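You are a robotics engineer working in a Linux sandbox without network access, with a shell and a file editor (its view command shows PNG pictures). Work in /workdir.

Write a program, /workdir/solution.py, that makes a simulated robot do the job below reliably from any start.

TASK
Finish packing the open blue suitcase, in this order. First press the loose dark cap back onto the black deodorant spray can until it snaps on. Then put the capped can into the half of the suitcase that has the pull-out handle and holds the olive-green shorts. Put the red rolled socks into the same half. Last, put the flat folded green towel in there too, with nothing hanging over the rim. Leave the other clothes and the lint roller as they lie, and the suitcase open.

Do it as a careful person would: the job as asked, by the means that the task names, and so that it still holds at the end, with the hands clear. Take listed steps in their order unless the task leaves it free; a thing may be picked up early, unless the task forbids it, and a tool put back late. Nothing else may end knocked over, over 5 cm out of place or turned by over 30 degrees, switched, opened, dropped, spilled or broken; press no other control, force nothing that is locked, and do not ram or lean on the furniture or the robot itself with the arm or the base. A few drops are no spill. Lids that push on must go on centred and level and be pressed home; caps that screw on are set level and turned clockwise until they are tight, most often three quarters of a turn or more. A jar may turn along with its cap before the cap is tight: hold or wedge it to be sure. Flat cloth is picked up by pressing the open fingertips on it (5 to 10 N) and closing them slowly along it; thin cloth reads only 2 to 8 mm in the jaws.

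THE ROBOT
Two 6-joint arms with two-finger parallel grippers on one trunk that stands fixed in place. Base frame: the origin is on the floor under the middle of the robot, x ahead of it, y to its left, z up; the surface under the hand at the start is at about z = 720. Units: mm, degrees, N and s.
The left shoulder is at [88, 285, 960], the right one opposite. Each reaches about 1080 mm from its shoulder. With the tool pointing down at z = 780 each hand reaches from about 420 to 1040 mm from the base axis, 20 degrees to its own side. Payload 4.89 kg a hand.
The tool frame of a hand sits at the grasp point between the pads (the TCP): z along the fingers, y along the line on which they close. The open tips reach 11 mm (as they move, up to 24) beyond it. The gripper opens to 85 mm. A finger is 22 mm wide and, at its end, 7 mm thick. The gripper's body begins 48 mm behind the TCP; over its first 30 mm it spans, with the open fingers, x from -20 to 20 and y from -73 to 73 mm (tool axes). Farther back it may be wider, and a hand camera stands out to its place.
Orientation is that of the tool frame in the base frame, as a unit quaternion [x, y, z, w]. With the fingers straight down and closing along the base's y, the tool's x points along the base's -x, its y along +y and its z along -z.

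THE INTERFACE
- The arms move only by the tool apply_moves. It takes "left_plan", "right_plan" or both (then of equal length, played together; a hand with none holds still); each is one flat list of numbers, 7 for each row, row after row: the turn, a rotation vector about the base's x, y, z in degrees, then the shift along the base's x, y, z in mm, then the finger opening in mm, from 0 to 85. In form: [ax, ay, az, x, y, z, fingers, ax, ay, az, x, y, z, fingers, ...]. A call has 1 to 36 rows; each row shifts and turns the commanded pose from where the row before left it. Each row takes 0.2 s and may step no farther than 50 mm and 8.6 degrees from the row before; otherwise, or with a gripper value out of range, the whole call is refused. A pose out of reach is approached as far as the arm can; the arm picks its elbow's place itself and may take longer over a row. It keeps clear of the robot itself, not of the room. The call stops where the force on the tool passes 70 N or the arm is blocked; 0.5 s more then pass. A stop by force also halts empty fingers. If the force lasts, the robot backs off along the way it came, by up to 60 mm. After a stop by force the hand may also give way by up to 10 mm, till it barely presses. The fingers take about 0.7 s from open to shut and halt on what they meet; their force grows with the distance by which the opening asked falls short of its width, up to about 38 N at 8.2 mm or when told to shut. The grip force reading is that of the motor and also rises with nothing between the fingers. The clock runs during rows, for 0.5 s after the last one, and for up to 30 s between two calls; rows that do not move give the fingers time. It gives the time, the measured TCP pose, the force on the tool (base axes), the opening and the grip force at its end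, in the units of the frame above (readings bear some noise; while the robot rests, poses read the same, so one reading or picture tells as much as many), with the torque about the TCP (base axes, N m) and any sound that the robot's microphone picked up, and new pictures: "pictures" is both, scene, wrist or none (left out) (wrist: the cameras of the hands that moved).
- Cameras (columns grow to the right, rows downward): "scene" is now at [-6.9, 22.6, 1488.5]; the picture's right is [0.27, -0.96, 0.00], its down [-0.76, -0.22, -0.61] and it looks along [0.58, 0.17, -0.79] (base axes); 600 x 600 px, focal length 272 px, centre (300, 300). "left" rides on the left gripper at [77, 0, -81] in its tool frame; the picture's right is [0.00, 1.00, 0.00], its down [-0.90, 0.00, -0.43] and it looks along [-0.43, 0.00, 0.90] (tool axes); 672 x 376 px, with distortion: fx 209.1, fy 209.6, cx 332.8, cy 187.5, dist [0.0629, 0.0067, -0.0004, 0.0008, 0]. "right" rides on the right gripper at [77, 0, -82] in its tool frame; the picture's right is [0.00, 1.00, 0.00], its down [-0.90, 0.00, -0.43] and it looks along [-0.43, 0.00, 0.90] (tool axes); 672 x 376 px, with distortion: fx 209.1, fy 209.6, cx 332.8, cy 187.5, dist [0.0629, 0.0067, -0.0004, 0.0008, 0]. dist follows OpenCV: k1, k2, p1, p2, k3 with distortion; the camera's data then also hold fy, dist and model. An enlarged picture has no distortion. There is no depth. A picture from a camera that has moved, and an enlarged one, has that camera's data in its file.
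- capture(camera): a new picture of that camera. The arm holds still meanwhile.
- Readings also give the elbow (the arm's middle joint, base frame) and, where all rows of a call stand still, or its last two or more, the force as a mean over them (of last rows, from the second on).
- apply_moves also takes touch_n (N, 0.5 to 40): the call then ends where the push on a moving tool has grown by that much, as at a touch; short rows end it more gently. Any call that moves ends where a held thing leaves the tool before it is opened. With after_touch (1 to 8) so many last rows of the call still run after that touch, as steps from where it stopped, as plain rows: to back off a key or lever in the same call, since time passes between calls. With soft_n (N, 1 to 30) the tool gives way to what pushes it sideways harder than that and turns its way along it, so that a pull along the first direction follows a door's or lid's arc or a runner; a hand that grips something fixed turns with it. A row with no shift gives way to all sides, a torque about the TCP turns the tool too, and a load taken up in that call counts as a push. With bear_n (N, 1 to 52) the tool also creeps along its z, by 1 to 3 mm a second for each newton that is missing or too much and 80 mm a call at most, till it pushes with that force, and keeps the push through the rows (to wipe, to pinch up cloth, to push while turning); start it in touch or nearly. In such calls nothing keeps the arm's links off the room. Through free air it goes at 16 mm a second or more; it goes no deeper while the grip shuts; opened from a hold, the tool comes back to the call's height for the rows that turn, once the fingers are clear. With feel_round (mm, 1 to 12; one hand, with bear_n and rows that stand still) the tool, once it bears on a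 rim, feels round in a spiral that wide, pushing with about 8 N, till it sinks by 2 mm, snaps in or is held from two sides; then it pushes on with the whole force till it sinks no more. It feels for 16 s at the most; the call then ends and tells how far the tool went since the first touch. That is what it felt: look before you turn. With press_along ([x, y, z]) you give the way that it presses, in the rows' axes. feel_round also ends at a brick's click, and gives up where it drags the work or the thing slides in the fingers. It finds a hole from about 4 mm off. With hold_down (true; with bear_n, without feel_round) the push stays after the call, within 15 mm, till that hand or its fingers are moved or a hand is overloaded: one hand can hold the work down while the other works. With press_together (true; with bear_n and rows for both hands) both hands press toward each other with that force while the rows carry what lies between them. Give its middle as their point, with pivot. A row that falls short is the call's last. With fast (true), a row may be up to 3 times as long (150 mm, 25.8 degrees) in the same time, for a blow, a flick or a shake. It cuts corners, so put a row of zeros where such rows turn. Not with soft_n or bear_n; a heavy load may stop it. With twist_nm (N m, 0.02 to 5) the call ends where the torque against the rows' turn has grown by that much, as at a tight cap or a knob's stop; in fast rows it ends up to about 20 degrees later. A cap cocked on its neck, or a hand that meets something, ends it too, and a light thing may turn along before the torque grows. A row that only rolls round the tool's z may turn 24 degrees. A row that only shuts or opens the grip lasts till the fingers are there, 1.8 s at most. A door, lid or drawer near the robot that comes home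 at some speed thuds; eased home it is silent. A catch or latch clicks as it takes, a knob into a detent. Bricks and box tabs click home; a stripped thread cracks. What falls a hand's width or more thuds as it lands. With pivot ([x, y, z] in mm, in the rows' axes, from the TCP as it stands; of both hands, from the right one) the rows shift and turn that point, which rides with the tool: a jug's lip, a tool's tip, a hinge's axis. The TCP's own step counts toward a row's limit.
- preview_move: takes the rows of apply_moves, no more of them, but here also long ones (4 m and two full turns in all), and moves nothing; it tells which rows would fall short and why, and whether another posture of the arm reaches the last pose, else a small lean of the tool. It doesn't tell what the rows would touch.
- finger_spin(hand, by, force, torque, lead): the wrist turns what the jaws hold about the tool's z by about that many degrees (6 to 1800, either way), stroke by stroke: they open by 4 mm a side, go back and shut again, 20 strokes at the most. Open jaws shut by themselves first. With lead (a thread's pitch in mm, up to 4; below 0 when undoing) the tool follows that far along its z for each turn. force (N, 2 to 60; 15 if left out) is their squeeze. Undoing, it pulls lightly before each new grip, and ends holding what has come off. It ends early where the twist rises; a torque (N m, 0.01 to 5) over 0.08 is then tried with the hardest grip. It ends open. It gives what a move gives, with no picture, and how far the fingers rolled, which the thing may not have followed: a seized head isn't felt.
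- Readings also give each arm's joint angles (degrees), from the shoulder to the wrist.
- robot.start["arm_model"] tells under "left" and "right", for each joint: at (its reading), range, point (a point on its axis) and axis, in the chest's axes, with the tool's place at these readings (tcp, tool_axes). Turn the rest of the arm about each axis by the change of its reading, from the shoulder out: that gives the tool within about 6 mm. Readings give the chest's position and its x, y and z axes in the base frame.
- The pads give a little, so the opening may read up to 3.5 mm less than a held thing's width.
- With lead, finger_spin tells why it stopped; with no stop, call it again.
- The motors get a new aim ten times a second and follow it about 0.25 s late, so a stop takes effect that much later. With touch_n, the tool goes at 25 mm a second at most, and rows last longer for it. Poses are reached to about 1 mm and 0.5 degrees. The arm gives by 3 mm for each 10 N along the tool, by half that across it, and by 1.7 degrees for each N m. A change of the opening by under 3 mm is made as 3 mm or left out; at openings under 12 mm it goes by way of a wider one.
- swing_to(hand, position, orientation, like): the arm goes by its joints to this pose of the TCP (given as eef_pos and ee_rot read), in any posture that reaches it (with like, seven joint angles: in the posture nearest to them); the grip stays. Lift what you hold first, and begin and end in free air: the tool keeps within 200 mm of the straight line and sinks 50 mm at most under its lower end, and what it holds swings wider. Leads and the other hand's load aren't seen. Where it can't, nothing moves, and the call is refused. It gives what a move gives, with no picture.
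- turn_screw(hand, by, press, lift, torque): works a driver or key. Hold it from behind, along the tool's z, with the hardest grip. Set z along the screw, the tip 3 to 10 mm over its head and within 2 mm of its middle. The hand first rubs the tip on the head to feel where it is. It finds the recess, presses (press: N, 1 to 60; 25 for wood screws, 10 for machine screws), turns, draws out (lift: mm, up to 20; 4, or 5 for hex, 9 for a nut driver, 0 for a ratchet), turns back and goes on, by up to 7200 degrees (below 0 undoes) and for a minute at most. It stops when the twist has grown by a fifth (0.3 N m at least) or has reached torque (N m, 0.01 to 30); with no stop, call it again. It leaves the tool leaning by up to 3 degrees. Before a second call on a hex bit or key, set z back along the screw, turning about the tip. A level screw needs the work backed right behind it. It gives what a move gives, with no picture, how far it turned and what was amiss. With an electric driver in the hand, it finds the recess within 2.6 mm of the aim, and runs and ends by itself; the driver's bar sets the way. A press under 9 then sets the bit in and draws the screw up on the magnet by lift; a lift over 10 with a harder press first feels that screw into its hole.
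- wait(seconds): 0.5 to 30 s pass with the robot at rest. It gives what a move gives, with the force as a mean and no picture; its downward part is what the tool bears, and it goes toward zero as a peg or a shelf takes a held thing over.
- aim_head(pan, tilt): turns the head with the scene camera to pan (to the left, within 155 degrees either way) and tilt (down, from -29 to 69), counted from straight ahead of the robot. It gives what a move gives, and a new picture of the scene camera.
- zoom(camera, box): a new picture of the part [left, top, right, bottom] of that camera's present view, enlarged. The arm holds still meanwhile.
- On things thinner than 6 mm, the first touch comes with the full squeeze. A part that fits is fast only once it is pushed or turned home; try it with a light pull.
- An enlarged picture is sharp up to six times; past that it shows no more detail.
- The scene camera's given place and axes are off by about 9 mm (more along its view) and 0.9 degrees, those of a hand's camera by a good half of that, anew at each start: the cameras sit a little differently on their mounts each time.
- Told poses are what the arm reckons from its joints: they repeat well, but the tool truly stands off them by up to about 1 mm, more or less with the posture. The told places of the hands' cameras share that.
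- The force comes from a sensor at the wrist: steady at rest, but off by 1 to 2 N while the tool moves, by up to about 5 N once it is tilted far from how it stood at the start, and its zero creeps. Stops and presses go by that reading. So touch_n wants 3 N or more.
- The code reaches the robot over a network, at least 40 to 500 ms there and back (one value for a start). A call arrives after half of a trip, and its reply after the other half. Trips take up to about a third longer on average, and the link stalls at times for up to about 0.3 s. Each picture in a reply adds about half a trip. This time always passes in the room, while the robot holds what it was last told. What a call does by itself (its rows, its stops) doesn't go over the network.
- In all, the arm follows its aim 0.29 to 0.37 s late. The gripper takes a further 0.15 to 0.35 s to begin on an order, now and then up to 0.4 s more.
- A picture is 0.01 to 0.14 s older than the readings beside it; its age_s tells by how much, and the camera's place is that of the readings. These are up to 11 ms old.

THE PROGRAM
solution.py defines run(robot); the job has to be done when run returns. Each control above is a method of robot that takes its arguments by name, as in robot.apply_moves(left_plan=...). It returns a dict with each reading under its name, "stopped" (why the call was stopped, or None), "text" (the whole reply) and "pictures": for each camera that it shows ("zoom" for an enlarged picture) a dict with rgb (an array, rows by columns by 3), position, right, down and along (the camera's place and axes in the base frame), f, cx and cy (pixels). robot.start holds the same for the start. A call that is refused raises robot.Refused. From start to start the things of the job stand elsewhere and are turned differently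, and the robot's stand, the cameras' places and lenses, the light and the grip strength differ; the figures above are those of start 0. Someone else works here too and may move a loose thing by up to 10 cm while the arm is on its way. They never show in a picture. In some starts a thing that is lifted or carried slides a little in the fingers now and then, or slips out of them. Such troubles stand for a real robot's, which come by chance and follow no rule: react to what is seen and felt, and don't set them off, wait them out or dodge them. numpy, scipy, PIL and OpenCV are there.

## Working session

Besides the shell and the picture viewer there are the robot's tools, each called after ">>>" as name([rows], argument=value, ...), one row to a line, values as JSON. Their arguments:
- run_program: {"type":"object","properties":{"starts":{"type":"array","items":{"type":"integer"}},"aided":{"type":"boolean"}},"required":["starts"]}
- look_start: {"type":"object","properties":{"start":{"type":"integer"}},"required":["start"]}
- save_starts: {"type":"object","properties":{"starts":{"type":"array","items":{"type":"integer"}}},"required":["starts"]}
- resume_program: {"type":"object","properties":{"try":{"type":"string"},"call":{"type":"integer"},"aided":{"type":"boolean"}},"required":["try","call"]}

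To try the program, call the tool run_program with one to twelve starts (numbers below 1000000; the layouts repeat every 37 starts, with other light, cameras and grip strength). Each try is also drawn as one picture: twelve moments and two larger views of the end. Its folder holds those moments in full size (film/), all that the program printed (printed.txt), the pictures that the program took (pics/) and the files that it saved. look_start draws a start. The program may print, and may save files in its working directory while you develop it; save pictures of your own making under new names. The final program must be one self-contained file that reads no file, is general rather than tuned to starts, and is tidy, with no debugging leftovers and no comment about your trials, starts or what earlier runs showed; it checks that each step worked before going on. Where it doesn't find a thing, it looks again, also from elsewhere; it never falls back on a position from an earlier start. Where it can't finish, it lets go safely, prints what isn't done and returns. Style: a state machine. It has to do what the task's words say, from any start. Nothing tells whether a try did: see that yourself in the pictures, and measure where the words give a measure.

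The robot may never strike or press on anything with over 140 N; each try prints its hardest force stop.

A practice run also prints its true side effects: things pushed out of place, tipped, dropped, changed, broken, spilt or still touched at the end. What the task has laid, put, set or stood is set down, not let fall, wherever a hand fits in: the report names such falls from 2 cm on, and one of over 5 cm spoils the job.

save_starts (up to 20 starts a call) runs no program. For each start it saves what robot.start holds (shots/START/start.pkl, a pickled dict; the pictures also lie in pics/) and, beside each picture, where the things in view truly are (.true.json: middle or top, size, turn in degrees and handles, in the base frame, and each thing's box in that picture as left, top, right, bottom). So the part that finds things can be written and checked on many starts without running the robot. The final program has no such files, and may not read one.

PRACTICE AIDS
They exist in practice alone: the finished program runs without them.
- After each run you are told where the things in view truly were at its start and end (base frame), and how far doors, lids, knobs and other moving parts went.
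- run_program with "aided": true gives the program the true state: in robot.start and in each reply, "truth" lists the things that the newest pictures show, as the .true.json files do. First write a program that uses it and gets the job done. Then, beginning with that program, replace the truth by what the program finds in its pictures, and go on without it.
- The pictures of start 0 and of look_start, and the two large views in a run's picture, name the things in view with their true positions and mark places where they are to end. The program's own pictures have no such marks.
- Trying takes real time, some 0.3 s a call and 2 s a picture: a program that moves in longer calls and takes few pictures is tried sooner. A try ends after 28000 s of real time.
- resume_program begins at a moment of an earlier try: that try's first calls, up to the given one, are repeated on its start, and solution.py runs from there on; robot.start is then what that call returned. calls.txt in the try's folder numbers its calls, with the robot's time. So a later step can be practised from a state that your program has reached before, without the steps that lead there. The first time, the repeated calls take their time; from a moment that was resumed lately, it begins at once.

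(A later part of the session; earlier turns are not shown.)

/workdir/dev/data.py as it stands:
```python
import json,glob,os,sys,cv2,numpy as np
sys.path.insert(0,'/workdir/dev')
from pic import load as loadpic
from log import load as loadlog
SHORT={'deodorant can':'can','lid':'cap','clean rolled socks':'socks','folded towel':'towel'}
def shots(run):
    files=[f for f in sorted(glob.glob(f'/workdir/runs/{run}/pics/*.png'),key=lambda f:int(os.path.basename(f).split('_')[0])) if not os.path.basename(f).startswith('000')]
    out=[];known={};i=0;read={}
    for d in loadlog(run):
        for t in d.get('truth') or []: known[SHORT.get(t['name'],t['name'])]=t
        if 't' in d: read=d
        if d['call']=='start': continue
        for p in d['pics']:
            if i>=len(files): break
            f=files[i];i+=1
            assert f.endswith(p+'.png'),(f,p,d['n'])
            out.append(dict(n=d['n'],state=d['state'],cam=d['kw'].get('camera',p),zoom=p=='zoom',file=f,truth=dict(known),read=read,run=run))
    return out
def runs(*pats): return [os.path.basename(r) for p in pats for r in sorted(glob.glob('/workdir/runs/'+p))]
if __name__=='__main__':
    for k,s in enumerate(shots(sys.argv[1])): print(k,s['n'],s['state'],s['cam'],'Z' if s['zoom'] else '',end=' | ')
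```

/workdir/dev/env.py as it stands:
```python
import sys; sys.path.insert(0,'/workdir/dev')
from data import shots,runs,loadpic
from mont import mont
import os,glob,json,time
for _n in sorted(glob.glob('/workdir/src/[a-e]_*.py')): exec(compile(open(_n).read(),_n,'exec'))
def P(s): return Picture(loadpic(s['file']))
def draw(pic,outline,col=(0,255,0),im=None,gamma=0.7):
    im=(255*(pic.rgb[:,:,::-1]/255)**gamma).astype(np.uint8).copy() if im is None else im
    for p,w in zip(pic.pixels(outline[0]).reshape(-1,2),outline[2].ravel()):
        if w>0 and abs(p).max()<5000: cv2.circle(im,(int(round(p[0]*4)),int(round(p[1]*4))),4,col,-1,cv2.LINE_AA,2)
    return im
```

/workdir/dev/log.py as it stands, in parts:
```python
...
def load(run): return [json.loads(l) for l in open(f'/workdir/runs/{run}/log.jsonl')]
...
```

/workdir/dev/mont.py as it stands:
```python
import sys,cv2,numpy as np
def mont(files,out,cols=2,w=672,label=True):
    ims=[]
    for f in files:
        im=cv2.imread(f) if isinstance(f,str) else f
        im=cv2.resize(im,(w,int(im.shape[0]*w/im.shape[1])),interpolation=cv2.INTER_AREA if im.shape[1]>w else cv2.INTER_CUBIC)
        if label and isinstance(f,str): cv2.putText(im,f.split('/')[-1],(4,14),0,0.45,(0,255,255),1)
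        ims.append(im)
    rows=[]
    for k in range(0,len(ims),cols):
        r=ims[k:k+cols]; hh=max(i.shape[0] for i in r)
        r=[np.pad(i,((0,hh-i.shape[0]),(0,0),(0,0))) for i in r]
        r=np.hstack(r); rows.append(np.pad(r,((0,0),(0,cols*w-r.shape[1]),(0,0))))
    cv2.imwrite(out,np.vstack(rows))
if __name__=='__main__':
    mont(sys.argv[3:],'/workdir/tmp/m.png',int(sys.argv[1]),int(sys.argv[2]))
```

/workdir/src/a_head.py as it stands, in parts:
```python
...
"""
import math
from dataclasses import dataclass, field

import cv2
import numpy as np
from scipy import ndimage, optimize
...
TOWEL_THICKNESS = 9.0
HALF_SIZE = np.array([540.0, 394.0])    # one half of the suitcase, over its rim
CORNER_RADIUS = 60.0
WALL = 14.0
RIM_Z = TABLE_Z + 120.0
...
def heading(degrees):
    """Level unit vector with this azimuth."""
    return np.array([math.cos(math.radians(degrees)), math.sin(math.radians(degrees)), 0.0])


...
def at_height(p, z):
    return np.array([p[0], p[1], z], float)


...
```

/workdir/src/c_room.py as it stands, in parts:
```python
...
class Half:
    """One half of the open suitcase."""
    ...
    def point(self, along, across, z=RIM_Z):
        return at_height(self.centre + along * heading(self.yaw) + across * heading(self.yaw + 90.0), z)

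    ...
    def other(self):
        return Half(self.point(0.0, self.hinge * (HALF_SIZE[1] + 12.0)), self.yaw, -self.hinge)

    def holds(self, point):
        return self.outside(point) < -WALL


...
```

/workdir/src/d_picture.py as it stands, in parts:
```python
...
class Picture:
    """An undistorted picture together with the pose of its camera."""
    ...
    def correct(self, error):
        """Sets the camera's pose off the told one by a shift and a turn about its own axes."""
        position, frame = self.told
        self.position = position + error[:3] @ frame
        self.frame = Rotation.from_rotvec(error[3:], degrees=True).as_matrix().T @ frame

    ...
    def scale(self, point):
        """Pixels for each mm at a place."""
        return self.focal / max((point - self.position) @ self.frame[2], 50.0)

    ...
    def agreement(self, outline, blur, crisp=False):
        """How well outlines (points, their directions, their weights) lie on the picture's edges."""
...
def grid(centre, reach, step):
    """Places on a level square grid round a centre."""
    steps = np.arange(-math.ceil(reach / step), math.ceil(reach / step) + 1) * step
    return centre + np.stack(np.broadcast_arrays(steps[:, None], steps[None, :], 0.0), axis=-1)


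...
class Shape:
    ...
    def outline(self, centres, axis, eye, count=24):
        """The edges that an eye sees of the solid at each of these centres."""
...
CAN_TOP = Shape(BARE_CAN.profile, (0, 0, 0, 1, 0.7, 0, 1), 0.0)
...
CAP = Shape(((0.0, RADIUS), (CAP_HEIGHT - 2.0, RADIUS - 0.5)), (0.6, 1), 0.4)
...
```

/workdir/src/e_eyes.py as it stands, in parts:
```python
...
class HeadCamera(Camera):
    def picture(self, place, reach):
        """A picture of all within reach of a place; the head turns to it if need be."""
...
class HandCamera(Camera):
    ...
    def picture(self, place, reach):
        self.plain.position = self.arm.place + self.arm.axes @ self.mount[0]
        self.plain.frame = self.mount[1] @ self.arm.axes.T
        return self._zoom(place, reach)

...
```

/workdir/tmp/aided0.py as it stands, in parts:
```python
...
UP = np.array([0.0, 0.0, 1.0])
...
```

View /workdir/tmp/m.png

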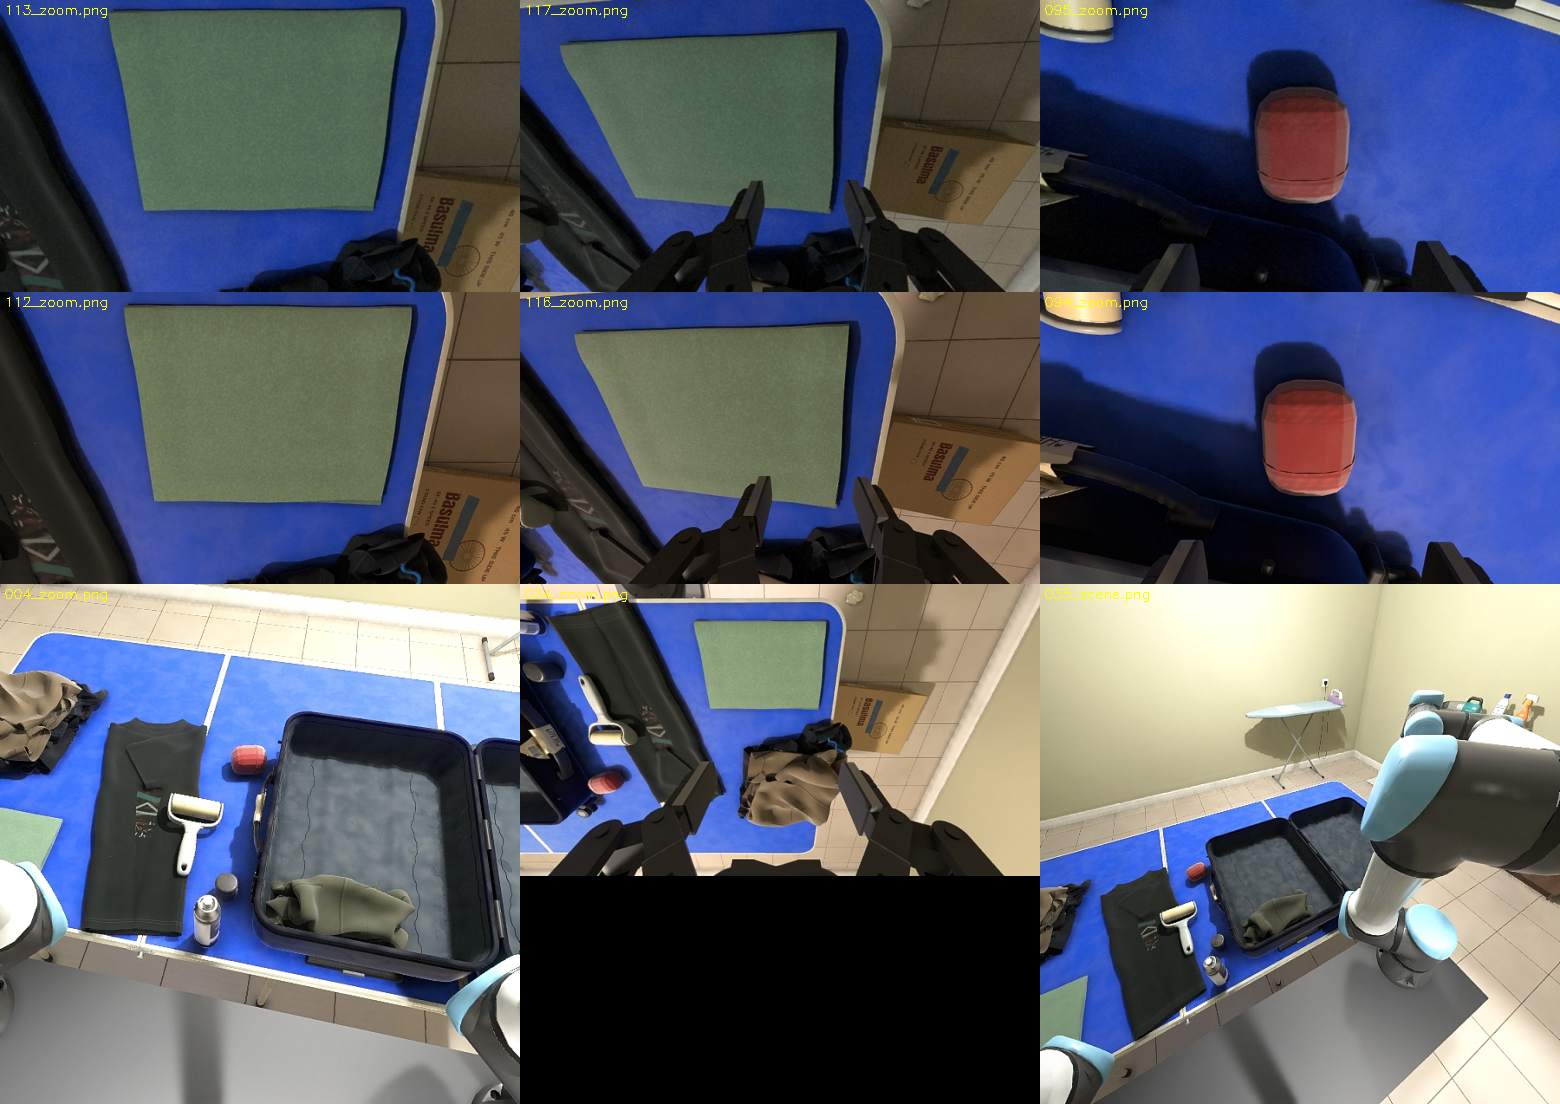

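```bash
cd /workdir; cp -r src tmp/src_v0; python3 - <<'E'
import re
s=open('src/a_head.py').read()
s=s.replace('''import math
from dataclasses import dataclass, field
''','''import math
from collections import Counter
from dataclasses import dataclass, replace
from enum import Enum, auto
''')
s=s.replace("HALF_SIZE = np.array([540.0, 394.0]) ","HALF_SIZE = np.array([547.0, 395.0]) ")
s=s.replace("CORNER_RADIUS = 60.0","HALF_GAP = 6.0\nCORNER_RADIUS = 56.0")
open('src/a_head.py','w').write(s)
s=open('src/c_room.py').read()
s=s.replace("(HALF_SIZE[1] + 12.0)), self.yaw","(HALF_SIZE[1] + HALF_GAP)), self.yaw")
s=s.replace('''    def holds(self, point):''','''    def rim(self):
        """Points along the rim's outer edge, and its direction at each."""
        (a, b), shares = HALF_SIZE / 2.0 - CORNER_RADIUS, np.linspace(-1.0, 1.0, 10)
        marks = [(a, share * b, 0.0) for share in shares] + [(share * a, b, 90.0) for share in shares]
        marks += [(a, b, 30.0), (a, b, 60.0), (-a, b, 120.0), (-a, b, 150.0)]
        marks += [(-along, -across, angle + 180.0) for along, across, angle in marks]
        return (np.array([self.point(x, y) + CORNER_RADIUS * heading(self.yaw + angle) for x, y, angle in marks]),
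                np.array([heading(self.yaw + angle + 90.0) for _, _, angle in marks]))

    def holds(self, point):''')
open('src/c_room.py','w').write(s)
open('src/d_picture.py','a').write('''

def fit_suitcase(picture, half, reach, turn):
    """Moves a half within reach, and turns it within turn, till both halves' rims sit best; gives (score, half)."""
    step = min(reach / 4.0, 12.0)
    while step > 0.7:
        places = grid(at_height(half.centre, 0.0), reach, step).reshape(-1, 1, 3)
        trials = []
        for yaw in half.yaw + grid(np.zeros(3), turn, step / 4.0)[0, :, 1]:
            model = Half(np.zeros(3), yaw, half.hinge)
            points, directions = np.concatenate([model.rim(), model.other().rim()], axis=1)
            weights = np.repeat([1.0, 0.4], len(points) // 2)
            scores = picture.agreement((places + points, directions, weights), 0.5 * step * picture.scale(half.point(0, 0)))
            trials.append((float(scores.max()), Half(places[scores.argmax(), 0], yaw, half.hinge)))
        score, half = max(trials, key=lambda trial: trial[0])
        reach, turn, step = 1.2 * step, 0.3 * step, 0.4 * step
    return score, half
''')
E
cat > tmp/t8.py <<'E'
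exec(open('/workdir/dev/env.py').read())
for k in (0,1,2,3,7,13,20,28,33):
    T=json.load(open(f'/workdir/shots/{k}/pics/000_scene.true.json'))['things']; c=np.array([t for t in T if t['name']=='suitcase'][0]['centre'])
    pic=Picture(loadpic(f'/workdir/shots/{k}/pics/000_scene.png')); t=time.time()
    s,h=fit_suitcase(pic,Half(np.array([550.,0,0]),0.),330,12)
    print(k,round(s,2),(h.centre-c)[:2].round(1),round(h.yaw,1),round(time.time()-t,1))
for r in runs('014_*'):
    S=shots(r); err=np.array(json.load(open(f'/workdir/runs/{r}/err.json'))); c=np.array(S[0]['truth']['suitcase']['centre'])
    for k in (0,8,9,10,11):
        pic=P(S[k]); 
        if k: pic.correct(err)
        s,h=fit_suitcase(pic,Half(c+[15,-20,0],1.),40,3) if k else fit_suitcase(pic,Half(np.array([550.,0,0]),0.),330,12)
        print(r,k,round(s,2),(h.centre-c)[:2].round(1),round(h.yaw,1),end=' | ')
    print()
E
python3 tmp/t8.py
```

```text
0 0.8 [ 15.2 -11.4] -0.0 0.3
1 0.78 [ 11.3 -10.1] 1.5 0.3
2 0.85 [ -3.7 -31.5] 0.5 0.3
3 0.85 [-14.2 -21.2] -0.3 0.3
7 0.67 [-19.4 -22.8] 0.5 0.3
13 0.73 [ -7.1 -11.5] 0.6 0.3
20 0.78 [-21.1 -29.2] -0.5 0.3
28 0.82 [-17.  -38.1] -1.0 0.3
33 0.84 [12.8 -3.1] 1.6 0.3
014_start13 0 0.72 [-4.2 -6.4] -1.0 | 014_start13 8 0.06 [-5.8 27.2] -4.8 | 014_start13 9 0.53 [  1.8 -14.4] 0.6 | 014_start13 10 0.5 [ -2.6 -20. ] 0.6 | 014_start13 11 0.45 [-6.6 -7.6] 0.0 | 
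014_start3 0 0.72 [-22.2 -20. ] 0.0 | 014_start3 8 0.71 [ -2.6 -10. ] 0.4 | 014_start3 9 0.46 [ -1.  -24.4] 0.0 | 014_start3 10 0.41 [  1.  -12.4] -0.2 | 014_start3 11 0.46 [ -7.8 -10. ] 0.4 | 
014_start36 0 0.64 [ -0.4 -16.7] 0.2 | 014_start36 8 0.52 [  1.  -18.4] -1.9 | 014_start36 9 0.48 [ -2.6 -21.2] 0.2 | 014_start36 10 0.48 [ -8.2 -20.4] 0.3 | 014_start36 11 0.45 [ -6.2 -21.2] 0.4 | 
014_start6 0 0.85 [ -0.8 -24. ] 1.2 | 014_start6 8 0.07 [13.8 24.8] -7.0 | 014_start6 9 0.67 [  0.6 -12. ] -0.4 | 014_start6 10 0.42 [ -2.2 -20.4] 0.1 | 014_start6 11 0.48 [-6.6 -5.2] -0.1 | 
```

```bash
cd /workdir; cat > tmp/t9.py <<'E'
exec(open('/workdir/dev/env.py').read())
ims=[]
for r in runs('014_*'):
    S=shots(r); err=np.array(json.load(open(f'/workdir/runs/{r}/err.json'))); c=np.array(S[0]['truth']['suitcase']['centre'])
    pic=P(S[8]); pic.correct(err); print(r,pic.position,S[8]['read']['left_eef_pos'],S[8]['read']['stopped'])
    h=Half(c+[0.5,-11.5,0],0.)
    p,d=np.concatenate([h.rim(),h.other().rim()],axis=1)
    ims.append(draw(pic,(p,d,np.ones(len(p))),gamma=.6))
mont(ims,'/workdir/tmp/m.png',2,780)
E
python3 tmp/t9.py
```

```text
014_start13 [337.42558305 192.0723473  969.14337074] [350.9, 109.8, 879.2] None
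014_start3 [ 559.61248964  -45.40490133 1200.36345364] [558.0, -123.6, 1117.6] None
014_start36 [ 510.24264681    8.25378568 1210.07879507] [511.5, -72.6, 1118.0] None
014_start6 [435.32290934 239.27379475 964.33232575] [451.3, 161.4, 878.3] None
```

View /workdir/tmp/m.png

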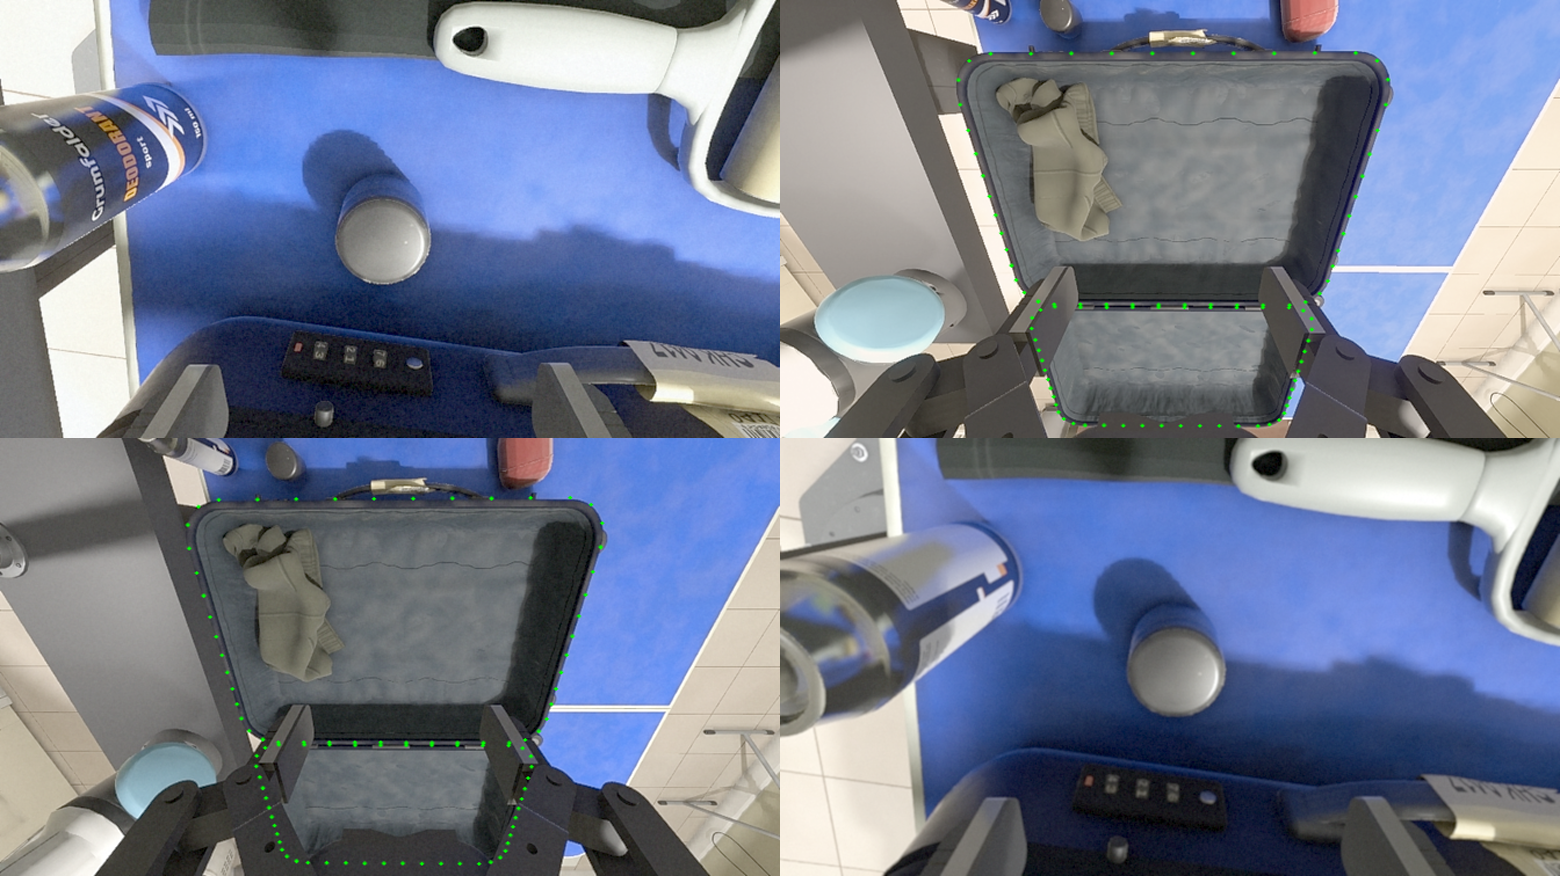

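```bash
cd /workdir; cat > tmp/t10.py <<'E'
exec(open('/workdir/dev/env.py').read())
for r in runs('014_*'):
    S=[s for s in shots(r) if s['cam']=='left']; err=np.array(json.load(open(f'/workdir/runs/{r}/err.json'))); T=S[0]['truth']
    c=np.array(T['suitcase']['centre']); can=np.array(T['can']['centre'])
    cap=at_height(c+[-161,244,0],741.5)
    pics=[P(s) for s in S[:11]]
    def score(q,blur):
        h=Half(at_height(c+[0.5+q[6],-11.5+q[7],0],0),0.); p,d=h.rim(); tot=[]
        for k,pic in enumerate(pics):
            pic.correct(q[:6])
            if k<5: tot.append(pic.agreement(CAN_TOP.outline(can+[q[8],q[9],0],UP,pic.position,48),blur*pic.scale(can),True))
            elif k<7: tot.append(pic.agreement(CAP.outline(cap+[q[8],q[9],0],UP,pic.position,48),blur*pic.scale(cap),True))
            else: tot.append(pic.agreement((p,d,np.ones(len(p))),blur*1.5*pic.scale(h.point(0,0)),True))
        return np.array(tot)
    q=np.append(err,[0,0,0,0]); print(r,'calib',err.round(2),score(q,.7).round(2))
    for blur in (2,1.2,.7):
        q=optimize.minimize(lambda q:-score(q,blur).sum(),q,method='Nelder-Mead',options=dict(initial_simplex=np.vstack([q,q+np.diag([2,2,3,.4,.4,.4,2,2,1,1])*blur/2]),maxfev=700,adaptive=True)).x
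    print('   all',q.round(2),score(q,.7).round(2))
E
python3 tmp/t10.py
```

```text
014_start13 calib [  2.3   -3.43 -10.81   0.35   0.08   0.31] [1.85 2.03 1.21 1.07 1.37 1.63 2.08 2.59 2.13 1.64 2.28]
   all [  1.32  -3.87 -11.91   0.2    0.41   0.39  -2.61  -0.36  -0.82  -2.06] [4.65 2.64 2.65 1.9  3.12 2.21 2.07 2.15 3.17 1.85 3.16]
014_start3 calib [ 0.51 -0.11 -0.23  0.19  0.01 -0.06] [2.4  1.75 1.25 1.43 1.69 2.24 1.65 4.23 2.11 1.93 2.8 ]
   all [ 0.77 -1.38 -1.48 -0.29 -0.14  0.01 -4.01  1.57  0.54  1.1 ] [4.54 2.54 1.77 2.05 2.76 2.17 2.4  4.13 3.3  1.66 2.27]
014_start36 calib [ -2.37  -1.43 -11.38   0.5   -0.39   0.11] [2.13 1.68 1.7  1.89 1.79 1.75 2.2  2.68 1.82 1.85 1.02]
   all [ -1.32  -2.44 -11.68   0.25  -0.63   0.13  -2.39   2.51   0.59  -2.1 ] [5.22 3.32 2.68 3.53 2.93 2.25 1.84 2.3  3.06 1.93 2.22]
014_start6 calib [-3.01 -2.52 -4.35 -0.17 -0.21  0.14] [1.59 1.41 1.59 1.05 1.58 1.92 2.16 4.32 2.16 2.41 1.43]
   all [-3.09 -5.16 -5.63 -1.04 -0.2   0.21 -0.2  -1.16  1.56 -1.53] [4.39 2.13 3.2  2.3  3.37 2.   1.75 4.37 2.28 2.75 2.31]
```

```bash
cd /workdir; cat > tmp/t11.py <<'E'
exec(open('/workdir/dev/env.py').read())
# edge profile across the rim for each side, in the overview pictures
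for r in runs('014_*'):
    S=[s for s in shots(r) if s['cam']=='left']; err=np.array(json.load(open(f'/workdir/runs/{r}/err.json'))); T=S[0]['truth']
    c=np.array(T['suitcase']['centre']); pic=P(S[7]); pic.correct(err)
    h=Half(at_height(c+[0.5,-11.5,0],0),0.); p,d=h.rim(); out=np.cross(d,UP)
    for name,sl in (('far',slice(0,10)),('left',slice(10,20)),('near',slice(24,34)),('hinge',slice(34,44))):
        prof=[pic.agreement((p[sl]+o*out[sl],d[sl],np.ones(10)),.8,True) for o in range(-30,13,2)]
        print(r[4:].ljust(8),name.ljust(5),' '.join(f'{int(round(v)):2d}' for v in prof))
print(' '*14,' '.join(f'{abs(o):2d}' for o in range(-30,13,2)))
E
python3 tmp/t11.py
```

```text
start13  far    0  0  1  1  1  1  0  1  3  1  4  6  4  3  5  6  4  1  1  0  0  0
start13  left   0  1  1  1  1  1  1  1  1  4  2  0  1  2  3  1  1  2  1  2  1  1
start13  near   0  0  1  1  1  1  1  0  3  5  3  3  3  2  1  1  2  1  0  0  0  0
start13  hinge  0  0  0  0  0  0  0  0  0  1  1  1  2  3  3  2  1  2  2  2  2  2
start3   far    0  0  1  1  1  1  1  0  2  3  2  5  5  4  3  6  6  4  1  0  0  0
start3   left   1  0  1  1  1  1  1  1  1  1  1  4  1  0  1  2  3  0  1  1  0  1
start3   near   0  0  1  1  1  1  0  1  4  4  2  3  2  2  4  8  8  4  1  0  0  0
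start3   hinge  0  0  0  0  0  0  0  1  1  1  2  3  4  3  2  3  3  3  3  3  2  2
start36  far    0  0  1  1  1  1  0  1  2  2  3  5  5  4  5  6  5  3  1  0  0  0
start36  left   0  0  0  1  1  1  1  1  1  3  2  1  1  2  3  1  0  1  1  1  1  1
start36  near   0  0  0  1  0  1  1  0  2  4  3  2  3  1  1  1  1  1  0  0  0  0
start36  hinge  0  0  0  0  0  0  0  0  1  1  1  1  2  3  2  2  1  2  2  2  2  2
start6   far    0  0  1  1  1  1  0  1  2  2  3  5  5  5  6  6  5  2  1  0  0  0
start6   left   1  0  0  1  1  1  1  1  1  0  2  2  1  0  2  3  2  1  1  1  0  1
start6   near   0  0  0  0  1  1  1  1  3  3  2  2  3  5  6  7  5  3  1  0  0  0
start6   hinge  0  0  0  0  0  0  0  0  0  1  2  3  2  1  1  2  2  2  2  2  2  2
               30 28 26 24 22 20 18 16 14 12 10  8  6  4  2  0  2  4  6  8 10 12
```

```bash
cd /workdir; python3 - <<'E'
s=open('src/d_picture.py').read()
s=s.replace('''            points, directions = np.concatenate([model.rim(), model.other().rim()], axis=1)
            weights = np.repeat([1.0, 0.4], len(points) // 2)
''','''            points, directions = np.concatenate([model.rim(), model.rim(WALL), model.other().rim()], axis=1)
            weights = np.repeat([1.0, 0.8, 0.4], len(points) // 3)
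''')
open('src/d_picture.py','w').write(s)
s=open('src/c_room.py').read()
s=s.replace('''    def rim(self):
        """Points along the rim's outer edge, and its direction at each."""''','''    def rim(self, inset=0.0):
        """Points along the rim, so far within its outer edge, and its direction at each."""''')
s=s.replace("self.point(x, y) + CORNER_RADIUS * heading(self.yaw + angle) for x, y, angle in marks]),","self.point(x, y) + (CORNER_RADIUS - inset) * heading(self.yaw + angle)\n                          for x, y, angle in marks]),")
open('src/c_room.py','w').write(s)
s=open('src/a_head.py').read()
s=s.replace("WALL = 14.0","WALL = 10.5")
open('src/a_head.py','w').write(s)
s=open('tmp/t8.py').read()
s=s.replace("S=shots(r); err","S=shots(r); S=[s for s in S if s['zoom']]; err").replace("print(r,k,","print(k,")
open('tmp/t8.py','w').write(s)
E
python3 tmp/t8.py
```

```text
0 0.78 [13.8 -8.8] 0.0 0.5
1 0.71 [ 11.4 -16.4] 1.3 0.4
2 0.82 [ -4.2 -23.2] 0.0 0.4
3 0.83 [-14.2 -21. ] -0.3 0.4
7 0.71 [-19.4 -18.4] 0.1 0.4
13 0.79 [-7.1 -5.2] 0.0 0.4
20 0.71 [-21.8 -33.2] -0.5 0.5
28 0.8 [-17.4 -33. ] -0.9 0.4
33 0.78 [12.4 -2.7] 1.3 0.4
0 0.77 [ -6.3 -12.7] 0.0 | 8 0.6 [  1.8 -14.4] 0.6 | 9 0.52 [ -1.  -21.2] 0.2 | 10 0.44 [-2.6 -8. ] -0.5 | 11 0.47 [  0.2 -14.4] -0.2 | 
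0 0.76 [-14.6 -19.8] -0.6 | 8 0.71 [  1.8 -10. ] 0.0 | 9 0.48 [ -1.  -26.8] 0.0 | 10 0.45 [  1.  -12.4] -0.6 | 11 0.48 [ -9.  -11.6] 0.2 | 
0 0.63 [ -3.7 -14.8] -0.3 | 8 0.53 [ -3. -22.] 0.0 | 9 0.49 [ -1.  -21.2] 0.2 | 10 0.48 [ -8.2 -20. ] -0.1 | 11 0.44 [ -0.2 -16. ] -0.1 | 
0 0.74 [ -0.8 -25.2] 0.4 | 8 0.66 [  1.  -11.6] -0.4 | 9 0.45 [ -1.  -13.2] 0.2 | 10 0.48 [  2.6 -14. ] 0.0 | 11 0.46 [ -2.2 -14.4] -0.1 | 
```

```bash
cd /workdir; cat > tmp/t12.py <<'E'
exec(open('/workdir/dev/env.py').read())
def fit2(picture, half, reach, turn, crisp, w):
    step = reach/16
    while step > 0.6:
        places = grid(at_height(half.centre, 0.0), reach, step).reshape(-1, 1, 3)
        trials = []
        for yaw in half.yaw + grid(np.zeros(3), turn, step / 4.0)[0, :, 1]:
            model = Half(np.zeros(3), yaw, half.hinge)
            points, directions = np.concatenate([model.rim(), model.rim(WALL), model.other().rim()], axis=1)
            weights = np.repeat(w, len(points) // 3)
            scores = picture.agreement((places + points, directions, weights), 0.5 * step * picture.scale(half.point(0, 0)),crisp)
            trials.append((float(scores.max()), Half(places[scores.argmax(), 0], yaw, half.hinge)))
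        score, half = max(trials, key=lambda trial: trial[0])
        reach, turn, step = 1.2 * step, 0.3 * step, 0.4 * step
    return score, half
for crisp in (False,True):
  for w in ([1,.8,.4],[1,1,0.]):
    print(crisp,w)
    for r in runs('014_*'):
        S=[s for s in shots(r) if s['zoom']]; err=np.array(json.load(open(f'/workdir/runs/{r}/err.json'))); c=np.array(S[0]['truth']['suitcase']['centre'])
        for k in (8,9,10,11):
            pic=P(S[k]); pic.correct(err)
            s,h=fit2(pic,Half(c+[15,-20,0],1.),40,3,crisp,w)
            print(k,round(s,2),(h.centre-c)[:2].round(1),round(h.yaw,1),end=' | ')
        print()
E
python3 tmp/t12.py
```

```text
False [1, 0.8, 0.4]
8 0.6 [  2.5 -14. ] 0.6 | 9 0.53 [ -1.5 -21. ] 0.4 | 10 0.44 [ -2.5 -20. ] -0.5 | 11 0.48 [  1. -14.] -0.2 | 
8 0.72 [ 2.5 -9. ] 0.0 | 9 0.48 [ -4.5 -12.5] -0.2 | 10 0.45 [  2.  -12.5] -0.5 | 11 0.49 [ -7.5 -11. ] 0.4 | 
8 0.58 [  2.5 -12.5] 0.1 | 9 0.49 [ -1.5 -21. ] 0.4 | 10 0.49 [ -8.5 -20. ] 0.1 | 11 0.44 [  0. -16.] -0.2 | 
8 0.66 [  1.5 -11.5] -0.4 | 9 0.45 [ -1.  -14.5] 0.4 | 10 0.49 [  1.5 -13.5] -0.2 | 11 0.47 [ -2.5 -14. ] 0.0 | 
False [1, 1, 0.0]
8 0.69 [  2.5 -14. ] 0.4 | 9 0.57 [ -1.5 -19.5] 0.6 | 10 0.49 [ -2.5 -20. ] -0.5 | 11 0.52 [  0. -14.] 0.1 | 
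8 0.77 [ 2.5 -9. ] 0.1 | 9 0.54 [  0.  -29.5] 0.1 | 10 0.48 [  2.  -12.5] -0.5 | 11 0.53 [ -7.5 -11. ] 0.1 | 
8 0.68 [  2.5 -12.5] 0.0 | 9 0.57 [ -1.  -31.5] -0.1 | 10 0.53 [  2.5 -20. ] 0.0 | 11 0.47 [  0. -16.] -0.2 | 
8 0.72 [  1.5 -11. ] -0.1 | 9 0.5 [  0. -15.] 1.0 | 10 0.53 [  2.5 -15. ] -0.5 | 11 0.51 [ -2.5 -14. ] -0.1 | 
True [1, 0.8, 0.4]
8 2.69 [  1.5 -13. ] 0.1 | 9 2.59 [ -1.5 -19.5] 0.5 | 10 1.91 [ -1. -16.] -0.5 | 11 2.63 [  0. -14.] -0.2 | 
8 3.37 [  1.5 -10. ] 0.0 | 9 2.47 [ -1.5 -13.5] 0.0 | 10 2.04 [  2.5 -12.5] -0.2 | 11 2.51 [  1.  -11.5] 0.0 | 
8 2.47 [  2.5 -12.5] 0.0 | 9 2.52 [ -1.5 -17. ] 0.1 | 10 1.99 [  1.5 -16. ] -0.2 | 11 2.21 [ -2.5 -15. ] 0.0 | 
8 3.1 [  1.5 -11. ] -0.2 | 9 2.18 [ -1.  -13.5] 0.4 | 10 2.16 [  2.5 -14. ] -0.1 | 11 2.2 [ -3.5 -14. ] 0.0 | 
True [1, 1, 0.0]
8 3.11 [  1.5 -13. ] -0.1 | 9 2.61 [ -2.5 -32.5] -0.2 | 10 2.05 [ -1.  -16.5] -0.6 | 11 2.84 [  0. -14.] 0.1 | 
8 3.45 [ 2.5 -9. ] 0.1 | 9 2.57 [ -1.  -29.5] 0.1 | 10 2.09 [  1.5 -12.5] -0.5 | 11 2.67 [  1.  -11.5] 0.0 | 
8 2.92 [  2.5 -12.5] 0.0 | 9 2.6 [ -1.5 -20. ] 0.4 | 10 2.13 [  1.5 -16.5] -0.5 | 11 2.25 [ -1. -16.] 0.0 | 
8 3.33 [  1.5 -11. ] -0.2 | 9 2.33 [ -1.  -12.5] 0.4 | 10 2.32 [  2.5 -14. ] -0.2 | 11 2.34 [ -2.5 -14. ] 0.1 | 
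```

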